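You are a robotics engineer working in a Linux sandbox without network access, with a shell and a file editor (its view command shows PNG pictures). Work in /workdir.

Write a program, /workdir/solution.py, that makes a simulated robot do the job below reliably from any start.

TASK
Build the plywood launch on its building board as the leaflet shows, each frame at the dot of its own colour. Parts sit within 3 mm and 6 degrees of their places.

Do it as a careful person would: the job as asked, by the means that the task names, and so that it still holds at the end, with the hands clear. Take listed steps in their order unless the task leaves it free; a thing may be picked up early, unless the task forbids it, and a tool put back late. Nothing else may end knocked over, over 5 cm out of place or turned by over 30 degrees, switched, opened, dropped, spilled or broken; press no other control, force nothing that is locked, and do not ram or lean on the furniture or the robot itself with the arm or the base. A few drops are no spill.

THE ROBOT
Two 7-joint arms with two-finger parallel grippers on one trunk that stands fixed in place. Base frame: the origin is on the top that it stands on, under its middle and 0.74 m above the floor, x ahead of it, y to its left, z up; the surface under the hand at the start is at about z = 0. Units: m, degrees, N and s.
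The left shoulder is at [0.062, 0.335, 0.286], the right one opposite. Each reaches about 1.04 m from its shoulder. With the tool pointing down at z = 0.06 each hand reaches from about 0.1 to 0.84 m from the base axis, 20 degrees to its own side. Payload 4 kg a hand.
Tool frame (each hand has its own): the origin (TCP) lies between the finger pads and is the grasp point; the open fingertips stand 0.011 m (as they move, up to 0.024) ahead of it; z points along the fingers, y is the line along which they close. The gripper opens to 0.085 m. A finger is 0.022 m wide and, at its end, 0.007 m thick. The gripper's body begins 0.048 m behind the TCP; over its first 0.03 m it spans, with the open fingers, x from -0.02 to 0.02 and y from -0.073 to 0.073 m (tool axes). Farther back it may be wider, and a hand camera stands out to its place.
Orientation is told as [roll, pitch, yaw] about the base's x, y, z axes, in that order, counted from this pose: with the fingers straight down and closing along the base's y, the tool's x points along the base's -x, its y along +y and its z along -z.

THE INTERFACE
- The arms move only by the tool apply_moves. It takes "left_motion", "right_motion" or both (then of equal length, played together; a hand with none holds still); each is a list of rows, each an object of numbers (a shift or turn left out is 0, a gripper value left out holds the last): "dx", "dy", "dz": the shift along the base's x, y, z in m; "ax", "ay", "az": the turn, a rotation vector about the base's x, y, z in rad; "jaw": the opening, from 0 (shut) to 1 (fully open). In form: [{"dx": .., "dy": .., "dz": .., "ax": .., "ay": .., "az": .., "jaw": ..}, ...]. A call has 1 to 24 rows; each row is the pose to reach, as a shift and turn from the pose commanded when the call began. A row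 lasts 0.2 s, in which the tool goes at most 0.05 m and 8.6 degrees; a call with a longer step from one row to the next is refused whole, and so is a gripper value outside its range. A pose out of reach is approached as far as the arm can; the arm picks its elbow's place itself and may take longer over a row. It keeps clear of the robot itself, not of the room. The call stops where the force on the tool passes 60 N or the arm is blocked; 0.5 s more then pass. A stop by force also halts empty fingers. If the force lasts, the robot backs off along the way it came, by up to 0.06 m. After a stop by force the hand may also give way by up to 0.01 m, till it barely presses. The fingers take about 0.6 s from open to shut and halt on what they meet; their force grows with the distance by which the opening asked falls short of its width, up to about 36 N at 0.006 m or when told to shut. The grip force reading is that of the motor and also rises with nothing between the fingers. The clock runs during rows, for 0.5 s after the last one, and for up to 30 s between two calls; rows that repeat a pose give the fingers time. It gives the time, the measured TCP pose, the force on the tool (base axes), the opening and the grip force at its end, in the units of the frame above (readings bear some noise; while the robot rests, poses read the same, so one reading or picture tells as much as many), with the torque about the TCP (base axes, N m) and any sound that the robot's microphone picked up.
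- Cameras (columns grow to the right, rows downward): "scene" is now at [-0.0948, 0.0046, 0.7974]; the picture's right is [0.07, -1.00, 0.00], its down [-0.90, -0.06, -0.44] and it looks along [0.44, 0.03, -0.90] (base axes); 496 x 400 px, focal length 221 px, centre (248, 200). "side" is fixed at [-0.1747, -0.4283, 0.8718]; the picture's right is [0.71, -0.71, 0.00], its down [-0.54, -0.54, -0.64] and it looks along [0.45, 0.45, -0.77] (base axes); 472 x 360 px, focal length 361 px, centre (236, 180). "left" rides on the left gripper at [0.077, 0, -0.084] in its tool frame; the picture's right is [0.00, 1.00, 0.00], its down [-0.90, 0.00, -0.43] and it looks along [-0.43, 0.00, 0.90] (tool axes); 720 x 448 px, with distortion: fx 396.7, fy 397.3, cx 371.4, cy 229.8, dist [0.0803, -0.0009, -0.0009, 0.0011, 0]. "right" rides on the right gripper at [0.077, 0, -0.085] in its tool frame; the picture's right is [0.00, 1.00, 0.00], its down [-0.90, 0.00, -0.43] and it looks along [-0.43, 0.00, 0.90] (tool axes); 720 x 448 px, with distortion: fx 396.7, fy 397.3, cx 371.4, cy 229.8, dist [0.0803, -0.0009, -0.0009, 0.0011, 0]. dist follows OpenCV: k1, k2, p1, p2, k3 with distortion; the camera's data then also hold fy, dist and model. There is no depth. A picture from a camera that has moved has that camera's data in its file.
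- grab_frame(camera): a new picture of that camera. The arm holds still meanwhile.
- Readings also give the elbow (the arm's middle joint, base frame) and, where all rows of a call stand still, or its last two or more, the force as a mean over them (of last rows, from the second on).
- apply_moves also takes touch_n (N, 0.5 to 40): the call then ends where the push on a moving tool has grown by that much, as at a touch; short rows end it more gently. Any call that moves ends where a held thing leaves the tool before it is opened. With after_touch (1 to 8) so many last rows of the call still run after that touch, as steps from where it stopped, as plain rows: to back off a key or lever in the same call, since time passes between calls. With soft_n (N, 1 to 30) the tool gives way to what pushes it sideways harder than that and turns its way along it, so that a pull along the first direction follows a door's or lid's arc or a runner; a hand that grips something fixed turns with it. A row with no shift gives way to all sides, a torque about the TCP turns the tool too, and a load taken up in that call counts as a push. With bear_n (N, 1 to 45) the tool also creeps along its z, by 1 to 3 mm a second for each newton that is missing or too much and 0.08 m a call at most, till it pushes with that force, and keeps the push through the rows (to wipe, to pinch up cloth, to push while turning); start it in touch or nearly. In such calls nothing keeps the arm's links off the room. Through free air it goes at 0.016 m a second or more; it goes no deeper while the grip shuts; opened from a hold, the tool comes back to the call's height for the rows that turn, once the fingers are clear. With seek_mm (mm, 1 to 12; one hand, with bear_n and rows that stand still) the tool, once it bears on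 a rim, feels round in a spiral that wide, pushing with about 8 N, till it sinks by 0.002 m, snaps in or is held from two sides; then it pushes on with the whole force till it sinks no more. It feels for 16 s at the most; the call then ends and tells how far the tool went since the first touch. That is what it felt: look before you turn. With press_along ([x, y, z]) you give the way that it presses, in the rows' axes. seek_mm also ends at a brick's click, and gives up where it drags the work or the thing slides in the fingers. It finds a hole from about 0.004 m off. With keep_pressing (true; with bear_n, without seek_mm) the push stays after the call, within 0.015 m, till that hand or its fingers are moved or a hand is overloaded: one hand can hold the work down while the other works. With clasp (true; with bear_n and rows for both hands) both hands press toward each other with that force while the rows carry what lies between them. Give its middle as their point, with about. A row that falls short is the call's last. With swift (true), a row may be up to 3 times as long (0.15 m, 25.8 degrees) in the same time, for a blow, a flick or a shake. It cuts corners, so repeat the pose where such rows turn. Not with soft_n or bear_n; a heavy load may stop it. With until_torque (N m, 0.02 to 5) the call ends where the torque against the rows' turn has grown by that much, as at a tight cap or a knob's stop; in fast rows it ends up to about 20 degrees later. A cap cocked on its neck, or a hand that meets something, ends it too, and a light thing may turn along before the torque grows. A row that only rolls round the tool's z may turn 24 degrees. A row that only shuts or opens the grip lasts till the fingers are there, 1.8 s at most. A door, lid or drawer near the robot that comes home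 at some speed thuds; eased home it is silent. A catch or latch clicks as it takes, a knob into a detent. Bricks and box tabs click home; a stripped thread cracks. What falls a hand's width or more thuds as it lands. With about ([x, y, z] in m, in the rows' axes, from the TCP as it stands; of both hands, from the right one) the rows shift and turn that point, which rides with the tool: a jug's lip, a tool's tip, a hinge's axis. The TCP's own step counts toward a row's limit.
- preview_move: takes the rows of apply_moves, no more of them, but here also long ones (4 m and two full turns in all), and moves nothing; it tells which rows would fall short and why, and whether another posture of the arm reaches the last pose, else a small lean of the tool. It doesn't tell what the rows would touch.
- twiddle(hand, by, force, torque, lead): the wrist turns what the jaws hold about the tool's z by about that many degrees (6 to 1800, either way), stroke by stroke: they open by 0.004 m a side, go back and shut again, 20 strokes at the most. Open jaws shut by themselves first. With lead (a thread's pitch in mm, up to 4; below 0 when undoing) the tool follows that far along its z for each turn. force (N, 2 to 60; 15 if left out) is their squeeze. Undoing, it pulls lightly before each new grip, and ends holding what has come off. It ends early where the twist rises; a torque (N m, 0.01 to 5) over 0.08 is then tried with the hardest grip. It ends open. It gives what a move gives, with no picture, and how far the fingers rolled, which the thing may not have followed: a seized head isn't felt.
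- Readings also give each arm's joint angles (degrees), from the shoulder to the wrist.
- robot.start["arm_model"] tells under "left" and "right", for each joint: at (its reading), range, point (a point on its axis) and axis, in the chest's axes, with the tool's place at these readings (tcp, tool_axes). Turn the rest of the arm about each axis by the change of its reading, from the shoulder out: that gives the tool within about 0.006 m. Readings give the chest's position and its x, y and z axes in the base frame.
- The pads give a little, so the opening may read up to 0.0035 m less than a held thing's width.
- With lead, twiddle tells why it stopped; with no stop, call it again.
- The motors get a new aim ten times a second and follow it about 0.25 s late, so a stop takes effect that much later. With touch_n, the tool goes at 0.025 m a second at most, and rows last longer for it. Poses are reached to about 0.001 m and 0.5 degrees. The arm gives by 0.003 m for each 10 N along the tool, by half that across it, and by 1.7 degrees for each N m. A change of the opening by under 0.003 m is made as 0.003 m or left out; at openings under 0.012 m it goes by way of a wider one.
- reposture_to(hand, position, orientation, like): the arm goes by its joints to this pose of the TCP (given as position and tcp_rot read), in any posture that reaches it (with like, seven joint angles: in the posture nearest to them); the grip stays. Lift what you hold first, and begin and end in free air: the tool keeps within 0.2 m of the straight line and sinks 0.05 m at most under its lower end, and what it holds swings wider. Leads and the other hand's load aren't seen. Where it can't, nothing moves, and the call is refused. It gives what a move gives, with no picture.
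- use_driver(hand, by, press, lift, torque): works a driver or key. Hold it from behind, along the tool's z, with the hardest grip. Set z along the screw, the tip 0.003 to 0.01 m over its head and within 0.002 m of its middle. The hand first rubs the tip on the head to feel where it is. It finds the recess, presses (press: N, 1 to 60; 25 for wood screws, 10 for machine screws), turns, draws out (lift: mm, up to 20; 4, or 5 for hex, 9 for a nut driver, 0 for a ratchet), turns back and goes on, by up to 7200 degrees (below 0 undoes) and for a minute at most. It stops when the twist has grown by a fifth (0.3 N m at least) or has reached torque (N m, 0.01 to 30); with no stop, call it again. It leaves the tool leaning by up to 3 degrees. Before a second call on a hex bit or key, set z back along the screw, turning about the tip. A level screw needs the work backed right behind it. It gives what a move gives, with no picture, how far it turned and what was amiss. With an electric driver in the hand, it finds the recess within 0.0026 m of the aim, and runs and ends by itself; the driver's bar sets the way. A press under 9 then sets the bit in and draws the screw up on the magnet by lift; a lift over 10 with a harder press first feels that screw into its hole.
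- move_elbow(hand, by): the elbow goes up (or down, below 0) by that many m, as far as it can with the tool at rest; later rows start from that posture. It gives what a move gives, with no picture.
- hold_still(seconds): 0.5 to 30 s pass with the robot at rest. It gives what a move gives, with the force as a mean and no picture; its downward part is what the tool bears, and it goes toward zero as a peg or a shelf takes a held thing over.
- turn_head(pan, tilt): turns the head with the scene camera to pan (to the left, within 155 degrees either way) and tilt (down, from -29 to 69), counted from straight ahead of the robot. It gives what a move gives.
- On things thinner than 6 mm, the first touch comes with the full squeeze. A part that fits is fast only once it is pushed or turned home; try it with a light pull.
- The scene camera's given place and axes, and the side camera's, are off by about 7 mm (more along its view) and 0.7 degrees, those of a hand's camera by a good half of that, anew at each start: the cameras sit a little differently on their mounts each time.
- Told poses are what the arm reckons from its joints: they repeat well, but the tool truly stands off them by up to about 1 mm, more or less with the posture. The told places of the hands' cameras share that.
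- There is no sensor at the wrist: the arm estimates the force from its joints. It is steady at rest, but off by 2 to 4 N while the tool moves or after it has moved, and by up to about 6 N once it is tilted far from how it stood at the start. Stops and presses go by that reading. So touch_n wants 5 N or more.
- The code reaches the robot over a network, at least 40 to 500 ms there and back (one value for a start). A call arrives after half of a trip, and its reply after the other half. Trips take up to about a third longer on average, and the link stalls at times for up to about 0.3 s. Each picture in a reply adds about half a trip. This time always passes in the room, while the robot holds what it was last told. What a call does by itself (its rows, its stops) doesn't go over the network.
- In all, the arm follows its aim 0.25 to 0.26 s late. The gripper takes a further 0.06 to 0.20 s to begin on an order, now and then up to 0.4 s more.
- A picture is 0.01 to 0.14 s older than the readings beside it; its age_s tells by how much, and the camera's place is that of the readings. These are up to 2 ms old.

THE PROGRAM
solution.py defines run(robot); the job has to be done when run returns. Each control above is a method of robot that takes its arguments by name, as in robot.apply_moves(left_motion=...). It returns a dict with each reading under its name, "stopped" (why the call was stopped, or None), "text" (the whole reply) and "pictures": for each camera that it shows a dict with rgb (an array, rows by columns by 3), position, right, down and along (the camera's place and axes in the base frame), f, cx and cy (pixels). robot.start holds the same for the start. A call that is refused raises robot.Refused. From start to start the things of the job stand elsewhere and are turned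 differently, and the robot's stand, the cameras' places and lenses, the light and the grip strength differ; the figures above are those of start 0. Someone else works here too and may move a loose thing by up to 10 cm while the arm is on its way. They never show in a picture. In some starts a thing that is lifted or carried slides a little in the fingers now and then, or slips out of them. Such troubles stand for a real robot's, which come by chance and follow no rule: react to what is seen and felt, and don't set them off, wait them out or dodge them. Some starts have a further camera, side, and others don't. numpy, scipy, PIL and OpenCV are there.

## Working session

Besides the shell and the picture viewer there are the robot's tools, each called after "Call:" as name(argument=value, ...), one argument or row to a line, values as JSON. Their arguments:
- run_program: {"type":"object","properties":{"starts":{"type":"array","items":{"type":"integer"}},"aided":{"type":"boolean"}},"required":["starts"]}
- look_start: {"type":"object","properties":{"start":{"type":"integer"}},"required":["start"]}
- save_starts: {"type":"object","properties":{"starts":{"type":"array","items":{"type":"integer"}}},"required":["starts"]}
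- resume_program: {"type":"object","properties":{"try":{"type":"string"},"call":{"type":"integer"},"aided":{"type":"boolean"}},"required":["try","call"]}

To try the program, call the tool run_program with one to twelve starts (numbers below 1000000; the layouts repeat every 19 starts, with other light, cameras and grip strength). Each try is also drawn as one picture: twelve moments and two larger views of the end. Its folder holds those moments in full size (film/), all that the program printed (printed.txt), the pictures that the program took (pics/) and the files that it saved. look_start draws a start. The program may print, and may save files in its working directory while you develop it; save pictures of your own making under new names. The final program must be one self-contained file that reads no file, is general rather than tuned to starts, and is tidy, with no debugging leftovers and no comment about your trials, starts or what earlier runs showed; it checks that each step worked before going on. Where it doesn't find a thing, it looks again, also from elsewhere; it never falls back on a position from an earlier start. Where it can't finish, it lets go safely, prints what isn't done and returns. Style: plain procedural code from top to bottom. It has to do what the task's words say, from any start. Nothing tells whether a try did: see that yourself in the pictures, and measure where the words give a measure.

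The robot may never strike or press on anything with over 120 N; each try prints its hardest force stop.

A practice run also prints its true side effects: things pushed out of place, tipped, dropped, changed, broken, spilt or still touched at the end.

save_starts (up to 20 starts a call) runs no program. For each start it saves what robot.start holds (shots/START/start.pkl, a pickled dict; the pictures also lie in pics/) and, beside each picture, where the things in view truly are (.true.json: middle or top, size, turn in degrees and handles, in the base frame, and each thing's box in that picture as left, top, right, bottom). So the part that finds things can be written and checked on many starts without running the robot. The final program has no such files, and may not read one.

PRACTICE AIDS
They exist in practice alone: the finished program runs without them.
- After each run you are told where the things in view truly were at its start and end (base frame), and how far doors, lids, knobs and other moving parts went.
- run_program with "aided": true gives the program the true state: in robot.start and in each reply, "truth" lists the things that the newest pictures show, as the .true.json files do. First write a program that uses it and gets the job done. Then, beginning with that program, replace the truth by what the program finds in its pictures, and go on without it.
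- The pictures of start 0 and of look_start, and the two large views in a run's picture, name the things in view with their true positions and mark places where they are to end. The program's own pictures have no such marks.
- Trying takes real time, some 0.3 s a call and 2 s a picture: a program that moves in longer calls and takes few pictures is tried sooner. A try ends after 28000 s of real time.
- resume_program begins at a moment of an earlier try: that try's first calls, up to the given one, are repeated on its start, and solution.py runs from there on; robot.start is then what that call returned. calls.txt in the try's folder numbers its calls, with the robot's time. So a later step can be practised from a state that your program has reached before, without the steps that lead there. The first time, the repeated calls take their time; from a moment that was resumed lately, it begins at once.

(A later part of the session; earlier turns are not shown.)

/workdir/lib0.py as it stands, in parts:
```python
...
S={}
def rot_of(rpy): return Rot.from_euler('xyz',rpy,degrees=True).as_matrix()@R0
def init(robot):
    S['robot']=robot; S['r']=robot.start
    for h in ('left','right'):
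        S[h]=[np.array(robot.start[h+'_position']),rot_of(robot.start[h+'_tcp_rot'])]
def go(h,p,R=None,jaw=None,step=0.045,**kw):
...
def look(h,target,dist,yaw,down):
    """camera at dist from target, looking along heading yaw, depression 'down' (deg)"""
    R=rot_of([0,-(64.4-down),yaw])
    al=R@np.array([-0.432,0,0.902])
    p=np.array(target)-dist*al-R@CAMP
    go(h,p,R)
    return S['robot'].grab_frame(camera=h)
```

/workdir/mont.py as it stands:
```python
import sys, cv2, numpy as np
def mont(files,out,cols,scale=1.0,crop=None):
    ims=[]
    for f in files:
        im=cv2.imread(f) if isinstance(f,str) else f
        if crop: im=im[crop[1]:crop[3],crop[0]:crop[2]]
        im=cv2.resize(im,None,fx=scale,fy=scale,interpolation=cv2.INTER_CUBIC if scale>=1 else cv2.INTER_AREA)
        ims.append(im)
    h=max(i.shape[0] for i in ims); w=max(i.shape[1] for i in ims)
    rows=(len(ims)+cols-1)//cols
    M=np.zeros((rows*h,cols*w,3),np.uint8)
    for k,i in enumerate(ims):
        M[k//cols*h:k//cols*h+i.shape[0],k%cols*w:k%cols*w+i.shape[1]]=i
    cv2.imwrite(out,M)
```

View /workdir/view/a.png

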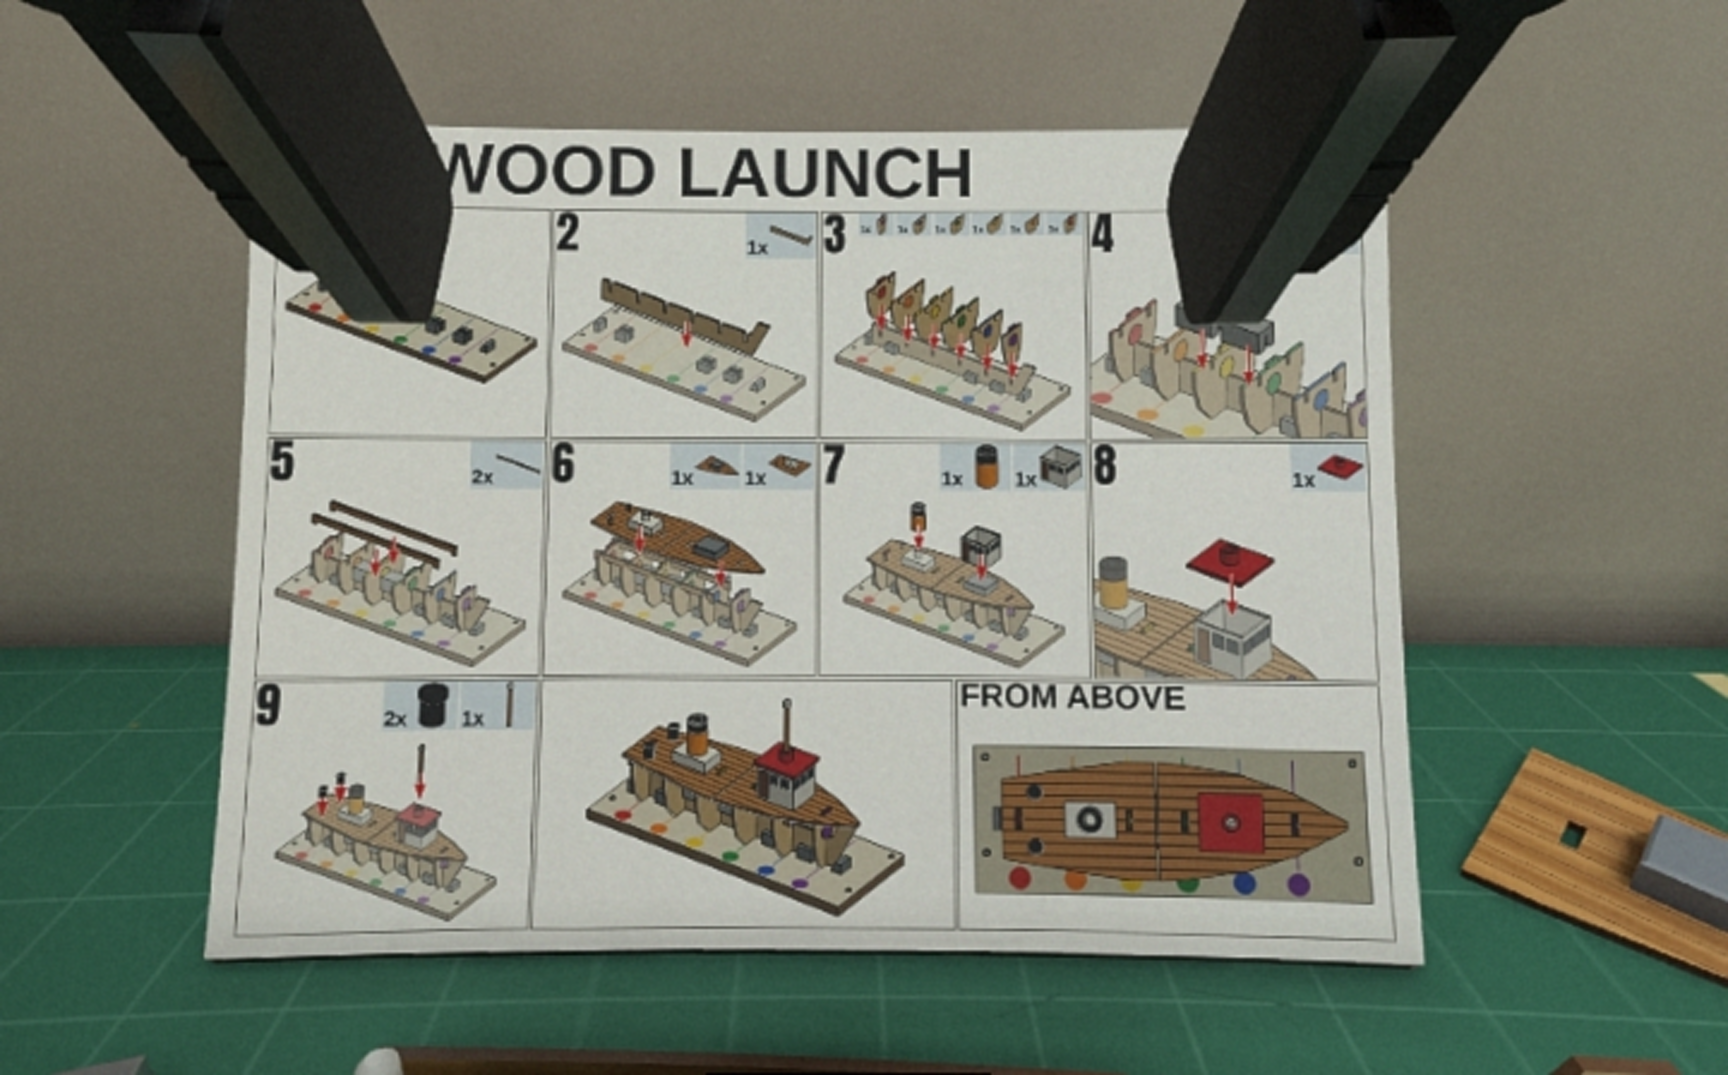

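View /workdir/view/b.png

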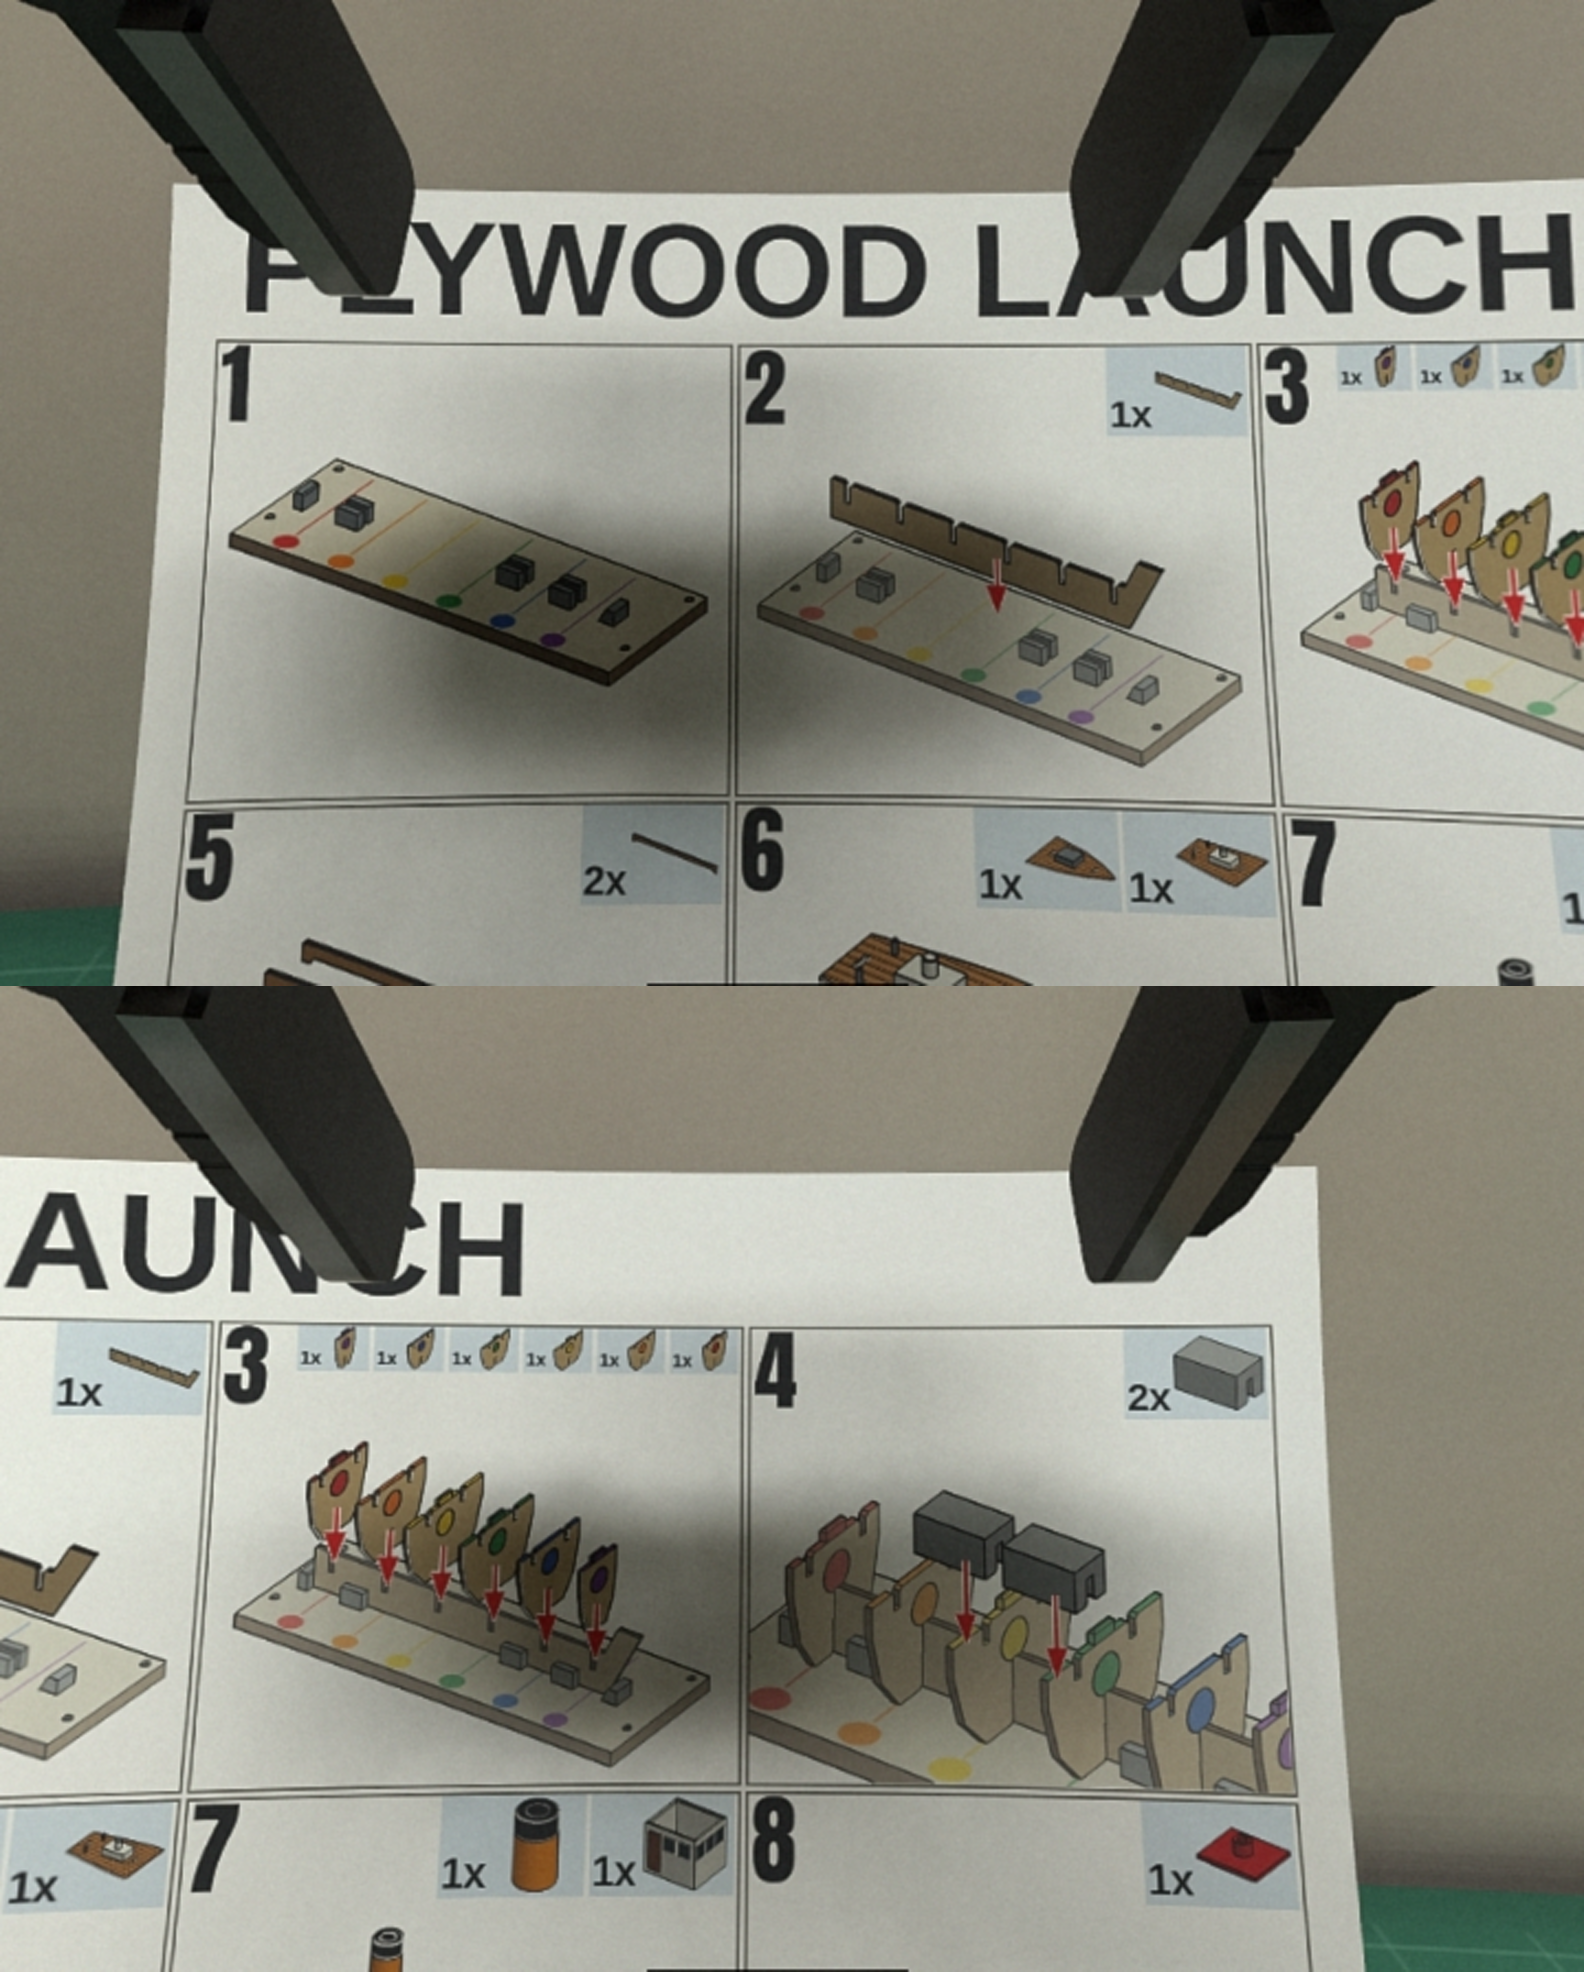

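View /workdir/view/c.png

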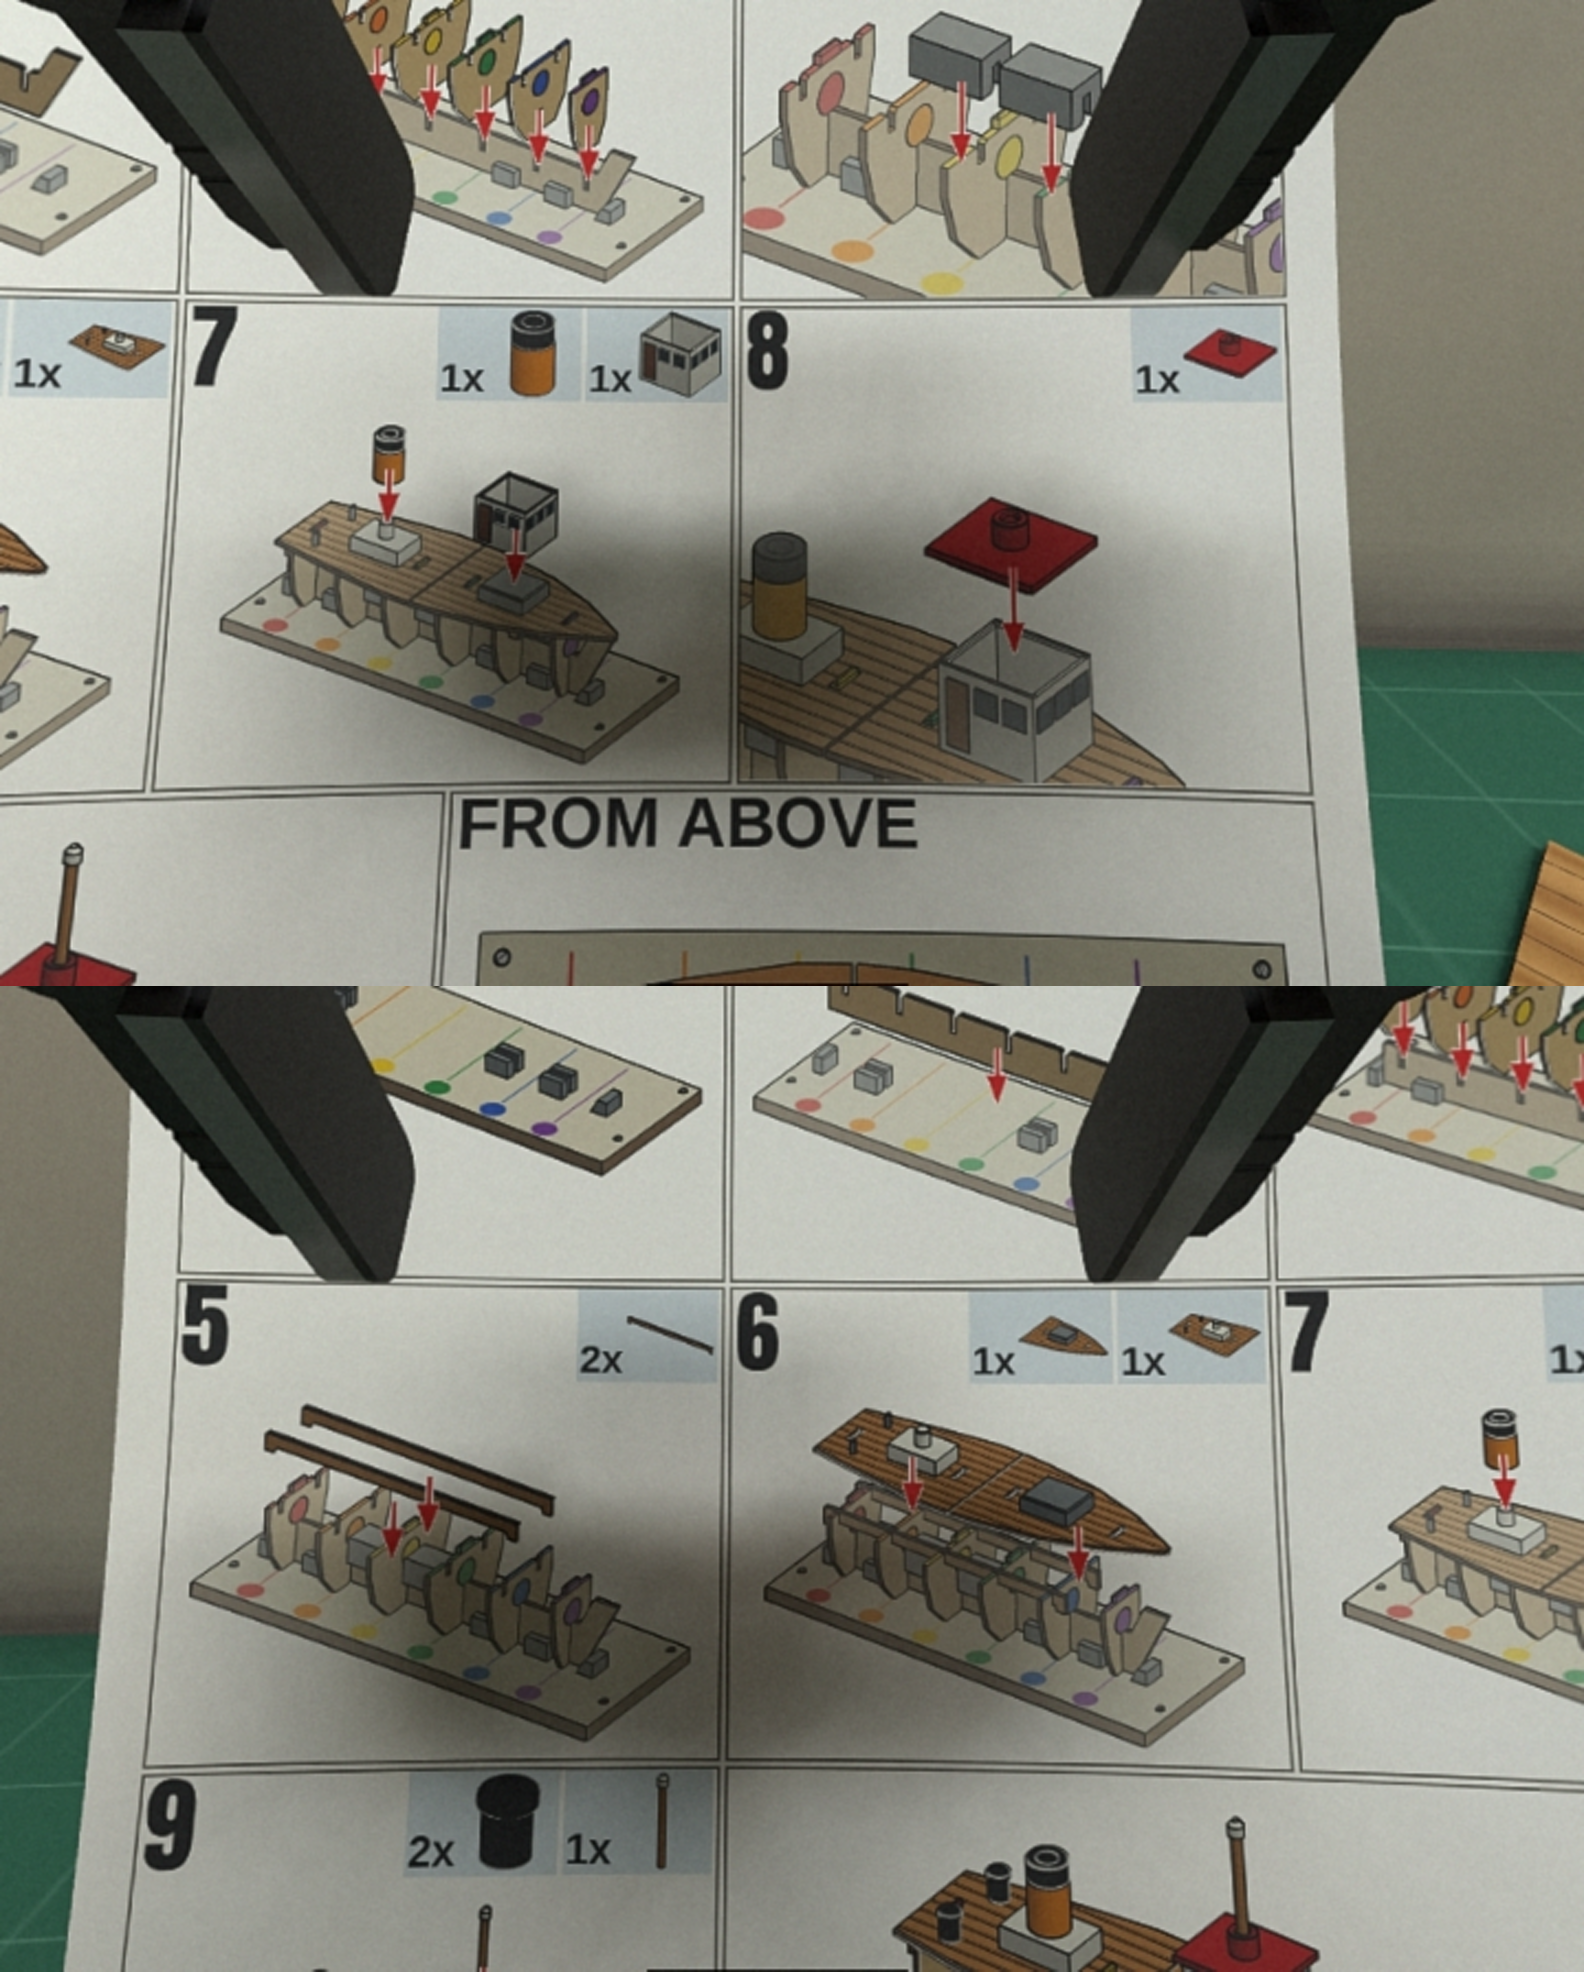

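View /workdir/view/d.png

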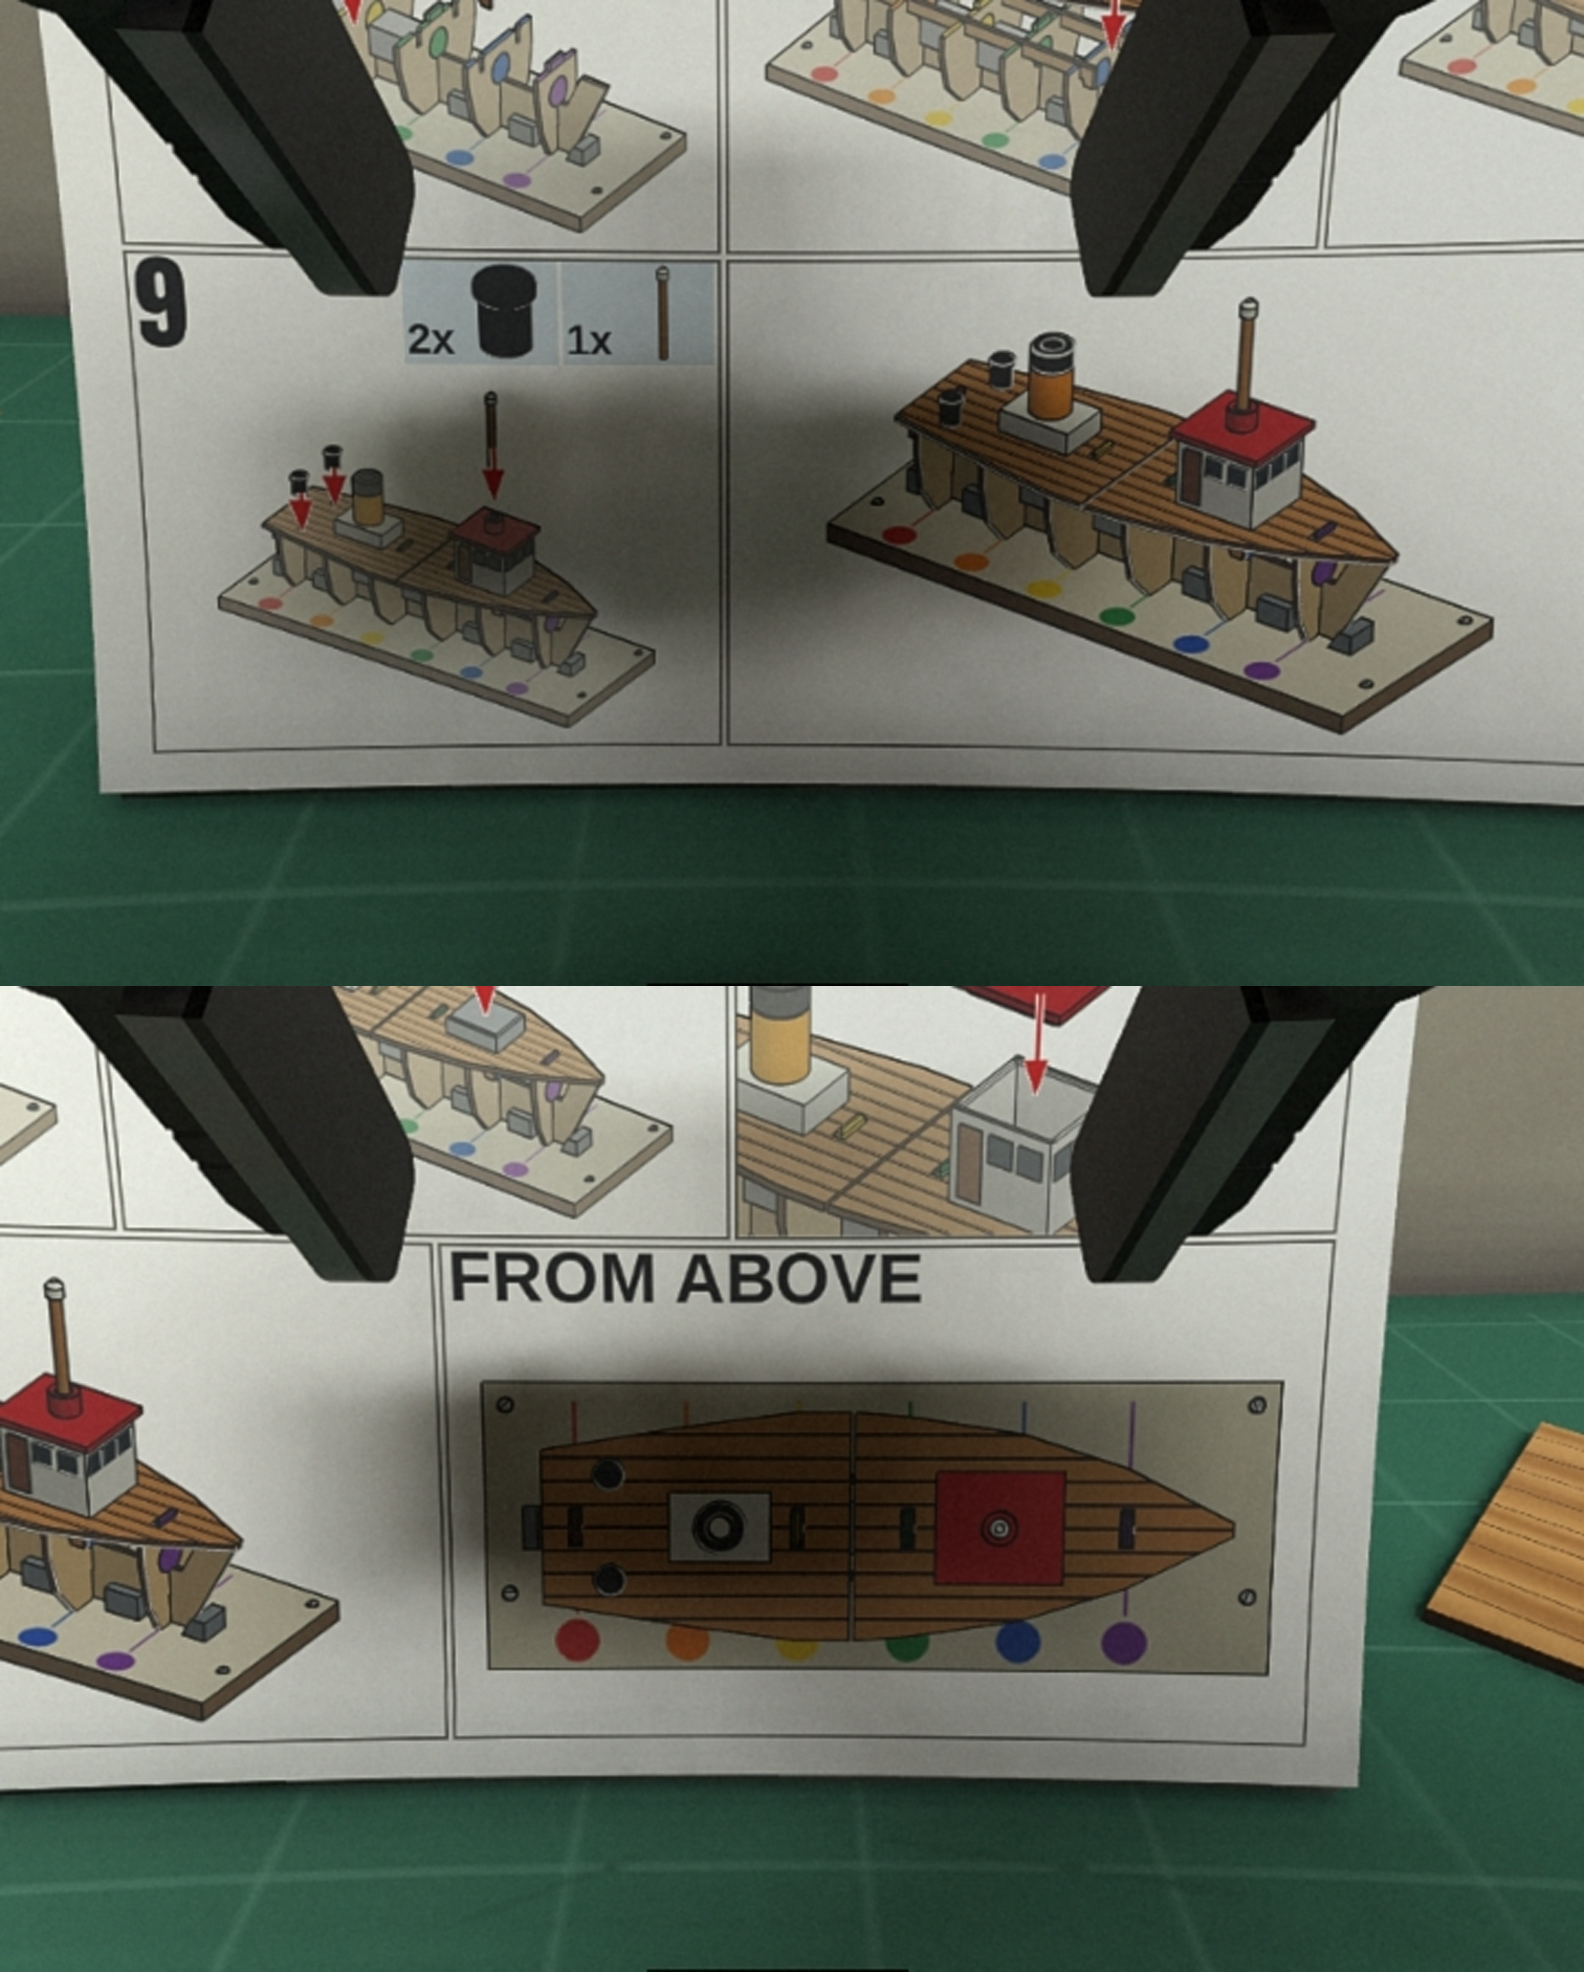

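```bash
cd /workdir; cat > ex.py <<'E'
def run(robot):
    init(robot)
    go('left',[0.35,0.6,0.3])
    go('right',[0.3,0.0,0.3],rot_of([0,0,90]))
    print(S['r']['text'])
    B=[0.235,0.07,0.01]
    def L(h,t,d,yaw,down):
        p,R=S[h]
        go(h,[p[0],p[1],max(p[2],0.17)])
        r=look(h,t,d,yaw,down); print(h,t,d,yaw,down,S['r'][h+'_position'],S['r'][h+'_joint angles'],[l for l in S['r']['text'].split('\n') if 'allow' in l])
    L('right',B,0.32,90,64.4)
    L('right',B,0.3,90,88)
    L('right',B,0.3,0,88)
    L('right',B,0.3,0,64.4)
    L('right',[0.235,0.17,0.01],0.17,0,80)
    L('right',[0.235,-0.03,0.01],0.17,0,80)
    L('right',[0.235,-0.03,0.01],0.17,90,50)
    L('right',[0.235,0.17,0.01],0.17,90,50)
    L('right',[0.44,0.07,0.03],0.26,0,45)
    L('right',[0.44,0.17,0.03],0.18,0,45)
    L('right',[0.44,-0.03,0.03],0.18,0,45)
    L('right',[0.286,-0.241,0.01],0.18,0,85)
    L('right',[0.286,-0.241,0.01],0.18,60,45)
    L('right',[0.546,-0.222,0.01],0.18,0,85)
    L('right',[0.546,-0.222,0.01],0.18,0,45)
    L('right',[0.167,-0.155,0.03],0.16,90,85)
    L('right',[0.167,-0.155,0.03],0.16,130,50)
    L('right',[0.053,-0.226,0.02],0.16,150,60)
    go('right',[0.4,-0.3,0.3],rot_of([0,0,90]))
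    L('left',[0.3,0.35,0.04],0.25,0,75)
    L('left',[0.3,0.35,0.04],0.22,-80,45)
    L('left',[0.089,0.246,0.03],0.15,-130,55)
    L('left',[0.455,0.4,0.01],0.18,-90,50)
E
cat lib0.py ex.py > solution.py
```

```text
(no output)
```

Call:
run_program(
  starts=[0],
)

```text
start 0: the program ran to its end; ended at 79 s after 69 calls; force stops 0; side effects: none; picture: runs/004_start0/film.png
truly, at the start (base frame, m): plywood keel middle [0.445, 0.067, 0.035], turned -90.0 degrees; red dot frame middle [0.235, 0.405, 0.039], turned -90.0 degrees; orange dot frame middle [0.365, 0.3, 0.035], turned -90.0 degrees; yellow dot frame middle [0.365, 0.353, 0.039], turned -90.0 degrees; green dot frame middle [0.235, 0.3, 0.039], turned -90.0 degrees; blue dot frame middle [0.365, 0.405, 0.035], turned -90.0 degrees; purple dot frame middle [0.235, 0.353, 0.039], turned -90.0 degrees; ballast saddle middle [0.458, 0.326, 0.011], turned 12.0 degrees; ballast saddle middle [0.454, 0.45, 0.011], turned 139.0 degrees; deck stringer middle [0.477, 0.142, 0.008], turned -93.0 degrees; deck stringer middle [0.4, 0.07, 0.015], turned -90.0 degrees; aft deck middle [0.286, -0.241, 0.016], turned -97.0 degrees; fore deck middle [0.546, -0.222, 0.009], turned -135.0 degrees; wheelhouse middle [0.167, -0.155, 0.022], turned -9.0 degrees; wheelhouse roof middle [0.053, -0.226, 0.012], turned -177.0 degrees; ship funnel middle [0.089, 0.246, 0.021], turned 64.0 degrees
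truly, at the end (base frame, m): plywood keel middle [0.445, 0.067, 0.035], turned -90.0 degrees; red dot frame middle [0.235, 0.405, 0.039], turned -90.0 degrees; orange dot frame middle [0.365, 0.3, 0.035], turned -90.0 degrees; yellow dot frame middle [0.365, 0.353, 0.039], turned -90.0 degrees; green dot frame middle [0.235, 0.3, 0.039], turned -90.0 degrees; blue dot frame middle [0.365, 0.405, 0.035], turned -90.0 degrees; purple dot frame middle [0.235, 0.353, 0.039], turned -90.0 degrees; ballast saddle middle [0.458, 0.326, 0.011], turned 12.0 degrees; ballast saddle middle [0.454, 0.45, 0.011], turned 139.0 degrees; deck stringer middle [0.477, 0.142, 0.008], turned -93.0 degrees; deck stringer middle [0.4, 0.07, 0.015], turned -90.0 degrees; aft deck middle [0.286, -0.241, 0.016], turned -97.0 degrees; fore deck middle [0.609, -0.2, 0.009], turned -132.0 degrees; wheelhouse middle [0.167, -0.155, 0.022], turned -9.0 degrees; wheelhouse roof middle [0.053, -0.226, 0.012], turned -177.0 degrees; ship funnel middle [0.089, 0.246, 0.021], turned 64.0 degrees
joints allow a turn about the tool's z of: [360.0, -20.0]"]
!! right [ 0.05017031 -0.22436628  0.08024824] None [0.1377, -0.1739, 0.1453] [1.1, -8.0, 131.3]  2 (row 2: joint 4, 7 at its end (1 is at the shoulder); short by 0.037 m and 6.0 degrees)
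right joints allow a turn about the tool's z of: [360.0, -20.0]
chest position: [-0.0, -0.0002, 0.2856]
chest axes: [[1.0, 0.0, -0.0002], [0.0, 1.0, 0.0004], [0.0002, -0.0004, 1.0]]
head pan, tilt: [4.1, 64.1]
right [0.053, -0.226, 0.02] 0.16 150 60 [0.1377, -0.1739, 0.1453] [-11.1, 55.2, -115.1, 144.8, 50.0, 66.5, 175.4] ["right joints allow a turn about the tool's z of: [360.0, -20.0]"]
!! right [ 0.4 -0.3  0.3] None [0.3247, -0.2637, 0.2558] [0.6, -2.4, 101.6]  6 (row 6: joint 6, 7 at its end (1 is at the shoulder); short by 0.012 m and 1.0 degrees)
right joints allow a turn about the tool's z of: [360.0, 0.0]
chest position: [0.0001, -0.0002, 0.2856]
chest axes: [[1.0, 0.0, -0.0002], [0.0, 1.0, 0.0004], [0.0002, -0.0004, 1.0]]
head pan, tilt: [4.1, 64.1]
!! left [0.29546614 0.35       0.18429638] None [0.2792, 0.3711, 0.186] [-0.1, 10.8, 2.8] ight_joint angles: [-27.9, 74.0, -135.8, 116.5, 50.2, 117.4, 175.4]
right_elbow: [0.4089, -0.5331, 0.406]
left joints allow a turn about the tool's z of: [350.0, -10.0]
chest position: [-0.0, -0.0001, 0.2856]
chest axes: [[1.0, 0.0, 0.0], [0.0, 1.0, 0.0], [0.0, 0.0, 1.0]]
head pan, tilt: [4.1, 64.1]
left [0.3, 0.35, 0.04] 0.25 0 75 [0.2792, 0.3711, 0.186] [32.2, 7.8, 46.9, 127.2, -4.1, 58.2, -165.4] ["left joints allow a turn about the tool's z of: [350.0, -10.0]"]
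left [0.3, 0.35, 0.04] 0.22 -80 45 [0.2913, 0.4047, 0.1415] [-29.9, 13.7, 11.7, 132.7, -26.6, 47.4, -38.0] ["left joints allow a turn about the tool's z of: [350.0, -200.0]"]
!! left [0.08659647 0.24313559 0.08211044] None [0.2168, 0.3459, 0.1376] [1.1, -15.6, -98.5] ght_joint angles: [-27.9, 74.1, -135.8, 116.5, 50.2, 117.4, 175.4]
right_elbow: [0.4089, -0.5331, 0.406]
left joints allow a turn about the tool's z of: [210.0, -140.0]
chest position: [-0.0, -0.0001, 0.2856]
chest axes: [[1.0, 0.0, 0.0], [0.0, 1.0, 0.0], [0.0, 0.0, 1.0]]
head pan, tilt: [4.1, 64.1]
left [0.089, 0.246, 0.03] 0.15 -130 55 [0.2168, 0.3459, 0.1376] [-36.7, 4.2, -5.4, 145.0, -18.6, 41.6, -35.2] ["left joints allow a turn about the tool's z of: [210.0, -140.0]"]
left [0.455, 0.4, 0.01] 0.18 -90 50 [0.4551, 0.4204, 0.0849] [-25.9, 34.5, -4.2, 107.8, -15.5, 44.6, -55.9] ["left joints allow a turn about the tool's z of: [310.0, -170.0]"]
```

```bash
cd /workdir; cat runs/004_start0/printed.txt | grep -E "^(right|left|!!) " | cut -c1-230; python3 -c "
from mont import *
import glob
f=sorted(x for x in glob.glob('runs/004_start0/pics/*.png') if '000_' not in x)
print([x[-13:] for x in f])
mont(f[0:6],'view/a.png',2,1.3)
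mont(f[6:12],'view/b.png',2,1.3)
mont(f[12:18],'view/c.png',2,1.3)
mont(f[18:],'view/d.png',2,1.3)
"
```

```text
!! left [0.35 0.6  0.3 ] None [0.3658, 0.578, 0.2983] [0.5, -0.3, -2.7] es: [41.1, 17.4, -3.4, 81.7, 1.0, 80.8, 135.6]
left joints allow a turn about the tool's z of: [310.0, -100.0]
right joints allow a turn about the tool's z of: [360.0, -20.0]
right [0.235, 0.07, 0.01] 0.32 90 64.4 [0.2346, 0.0077, 0.2142] [12.5, 47.8, -89.8, 104.7, 48.7, 80.1, 156.7] ["right joints allow a turn about the tool's z of: [360.0, -40.0]"]
right [0.235, 0.07, 0.01] 0.3 90 88 [0.235, 0.096, 0.2019] [44.9, 59.5, -69.7, 67.0, 47.7, 108.3, 164.0] ["right joints allow a turn about the tool's z of: [360.0, -10.0]"]
right [0.235, 0.07, 0.01] 0.3 0 88 [0.2611, 0.0697, 0.2018] [19.3, 49.5, -62.3, 82.2, 20.3, 78.2, 100.8] ["right joints allow a turn about the tool's z of: [320.0, -110.0]"]
right [0.235, 0.07, 0.01] 0.3 0 64.4 [0.1827, 0.0694, 0.1963] [35.5, 32.9, -56.6, 100.2, 30.4, 63.7, 77.7] ["right joints allow a turn about the tool's z of: [320.0, -130.0]"]
right [0.235, 0.17, 0.01] 0.17 0 80 [0.2571, 0.17, 0.0766] [36.4, 60.8, -52.1, 75.6, 31.8, 66.8, 93.8] ["right joints allow a turn about the tool's z of: [320.0, -100.0]"]
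right [0.235, -0.03, 0.01] 0.17 0 80 [0.2566, -0.0306, 0.0752] [11.1, 48.9, -56.3, 111.1, 33.7, 51.1, 96.4] ["right joints allow a turn about the tool's z of: [360.0, -110.0]"]
right [0.235, -0.03, 0.01] 0.17 90 50 [0.2351, -0.0441, 0.0774] [1.9, 47.7, -72.1, 135.2, 77.9, 38.4, 140.1] ["right joints allow a turn about the tool's z of: [360.0, -40.0]"]
right [0.235, 0.17, 0.01] 0.17 90 50 [0.2351, 0.1557, 0.0779] [29.2, 56.9, -65.4, 103.9, 68.5, 49.4, 146.9] ["right joints allow a turn about the tool's z of: [360.0, -30.0]"]
right [0.44, 0.07, 0.03] 0.26 0 45 [0.357, 0.0696, 0.16] [34.7, 37.1, -45.4, 99.9, 53.7, 59.1, 75.6] ["right joints allow a turn about the tool's z of: [330.0, -110.0]"]
right [0.44, 0.17, 0.03] 0.18 0 45 [0.4138, 0.1699, 0.1039] [42.8, 53.1, -40.0, 78.1, 57.4, 63.0, 81.5] ["right joints allow a turn about the tool's z of: [330.0, -100.0]"]
right [0.44, -0.03, 0.03] 0.18 0 45 [0.4137, -0.0294, 0.1034] [21.4, 37.1, -41.3, 113.5, 64.0, 44.4, 75.2] ["right joints allow a turn about the tool's z of: [360.0, -110.0]"]
right [0.286, -0.241, 0.01] 0.18 0 85 [0.3139, -0.2414, 0.0828] [-24.5, 47.1, -58.2, 117.9, 33.8, 58.9, 125.9] ["right joints allow a turn about the tool's z of: [360.0, -90.0]"]
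!! right [ 0.27271054 -0.26401802  0.08318687] None [0.2838, -0.2592, 0.1033] [4.1, -10.7, 46.2] row 8 (row 8: joint 4 at its end (1 is at the shoulder); short by 0.013 m and 8.0 degrees)
right joints allow a turn about the tool's z of: [360.0, -60.0]
right [0.286, -0.241, 0.01] 0.18 60 45 [0.2838, -0.2592, 0.1033] [-53.1, 42.4, -86.3, 145.1, 63.9, 39.9, 144.3] ["right joints allow a turn about the tool's z of: [360.0, -60.0]"]
right [0.546, -0.222, 0.01] 0.18 0 85 [0.5721, -0.2218, 0.084] [-10.5, 68.4, -57.0, 59.1, 41.3, 92.6, 144.0] ["right joints allow a turn about the tool's z of: [360.0, -40.0]"]
right [0.546, -0.222, 0.01] 0.18 0 45 [0.5181, -0.2206, 0.0835] [-21.6, 47.2, -59.3, 117.9, 81.9, 46.3, 91.2] ["right joints allow a turn about the tool's z of: [360.0, -80.0]"]
right [0.167, -0.155, 0.03] 0.16 90 85 [0.1666, -0.1267, 0.0831] [25.4, 56.0, -74.4, 125.4, 51.5, 74.3, 136.7] ["right joints allow a turn about the tool's z of: [360.0, -70.0]"]
!! right [ 0.17165648 -0.16054937  0.08990032] None [0.1713, -0.1549, 0.1015] [1.5, -9.5, 124.1]  7 (row 7: joint 4, 7 at its end (1 is at the shoulder); short by 0.013 m and 8.0 degrees)
right joints allow a turn about the tool's z of: [360.0, -20.0]
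right [0.167, -0.155, 0.03] 0.16 130 50 [0.1713, -0.1549, 0.1015] [-12.1, 55.4, -96.9, 145.0, 62.8, 56.3, 175.2] ["right joints allow a turn about the tool's z of: [360.0, -20.0]"]
!! right [ 0.05017031 -0.22436628  0.08024824] None [0.1377, -0.1739, 0.1453] [1.1, -8.0, 131.3]  2 (row 2: joint 4, 7 at its end (1 is at the shoulder); short by 0.037 m and 6.0 degrees)
right joints allow a turn about the tool's z of: [360.0, -20.0]
right [0.053, -0.226, 0.02] 0.16 150 60 [0.1377, -0.1739, 0.1453] [-11.1, 55.2, -115.1, 144.8, 50.0, 66.5, 175.4] ["right joints allow a turn about the tool's z of: [360.0, -20.0]"]
!! right [ 0.4 -0.3  0.3] None [0.3247, -0.2637, 0.2558] [0.6, -2.4, 101.6]  6 (row 6: joint 6, 7 at its end (1 is at the shoulder); short by 0.012 m and 1.0 degrees)
right joints allow a turn about the tool's z of: [360.0, 0.0]
!! left [0.29546614 0.35       0.18429638] None [0.2792, 0.3711, 0.186] [-0.1, 10.8, 2.8] ight_joint angles: [-27.9, 74.0, -135.8, 116.5, 50.2, 117.4, 175.4]
left joints allow a turn about the tool's z of: [350.0, -10.0]
left [0.3, 0.35, 0.04] 0.25 0 75 [0.2792, 0.3711, 0.186] [32.2, 7.8, 46.9, 127.2, -4.1, 58.2, -165.4] ["left joints allow a turn about the tool's z of: [350.0, -10.0]"]
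left [0.3, 0.35, 0.04] 0.22 -80 45 [0.2913, 0.4047, 0.1415] [-29.9, 13.7, 11.7, 132.7, -26.6, 47.4, -38.0] ["left joints allow a turn about the tool's z of: [350.0, -200.0]"]
!! left [0.08659647 0.24313559 0.08211044] None [0.2168, 0.3459, 0.1376] [1.1, -15.6, -98.5] ght_joint angles: [-27.9, 74.1, -135.8, 116.5, 50.2, 117.4, 175.4]
left joints allow a turn about the tool's z of: [210.0, -140.0]
left [0.089, 0.246, 0.03] 0.15 -130 55 [0.2168, 0.3459, 0.1376] [-36.7, 4.2, -5.4, 145.0, -18.6, 41.6, -35.2] ["left joints allow a turn about the tool's z of: [210.0, -140.0]"]
left [0.455, 0.4, 0.01] 0.18 -90 50 [0.4551, 0.4204, 0.0849] [-25.9, 34.5, -4.2, 107.8, -15.5, 44.6, -55.9] ["left joints allow a turn about the tool's z of: [310.0, -170.0]"]
['006_right.png', '009_right.png', '013_right.png', '016_right.png', '019_right.png', '023_right.png', '027_right.png', '030_right.png', '034_right.png', '037_right.png', '041_right.png', '044_right.png', '048_right.png', '051_right.png', '055_right.png', '059_right.png', '062_right.png', '066_right.png', '/070_left.png', '/074_left.png', '/078_left.png', '/081_left.png']
```

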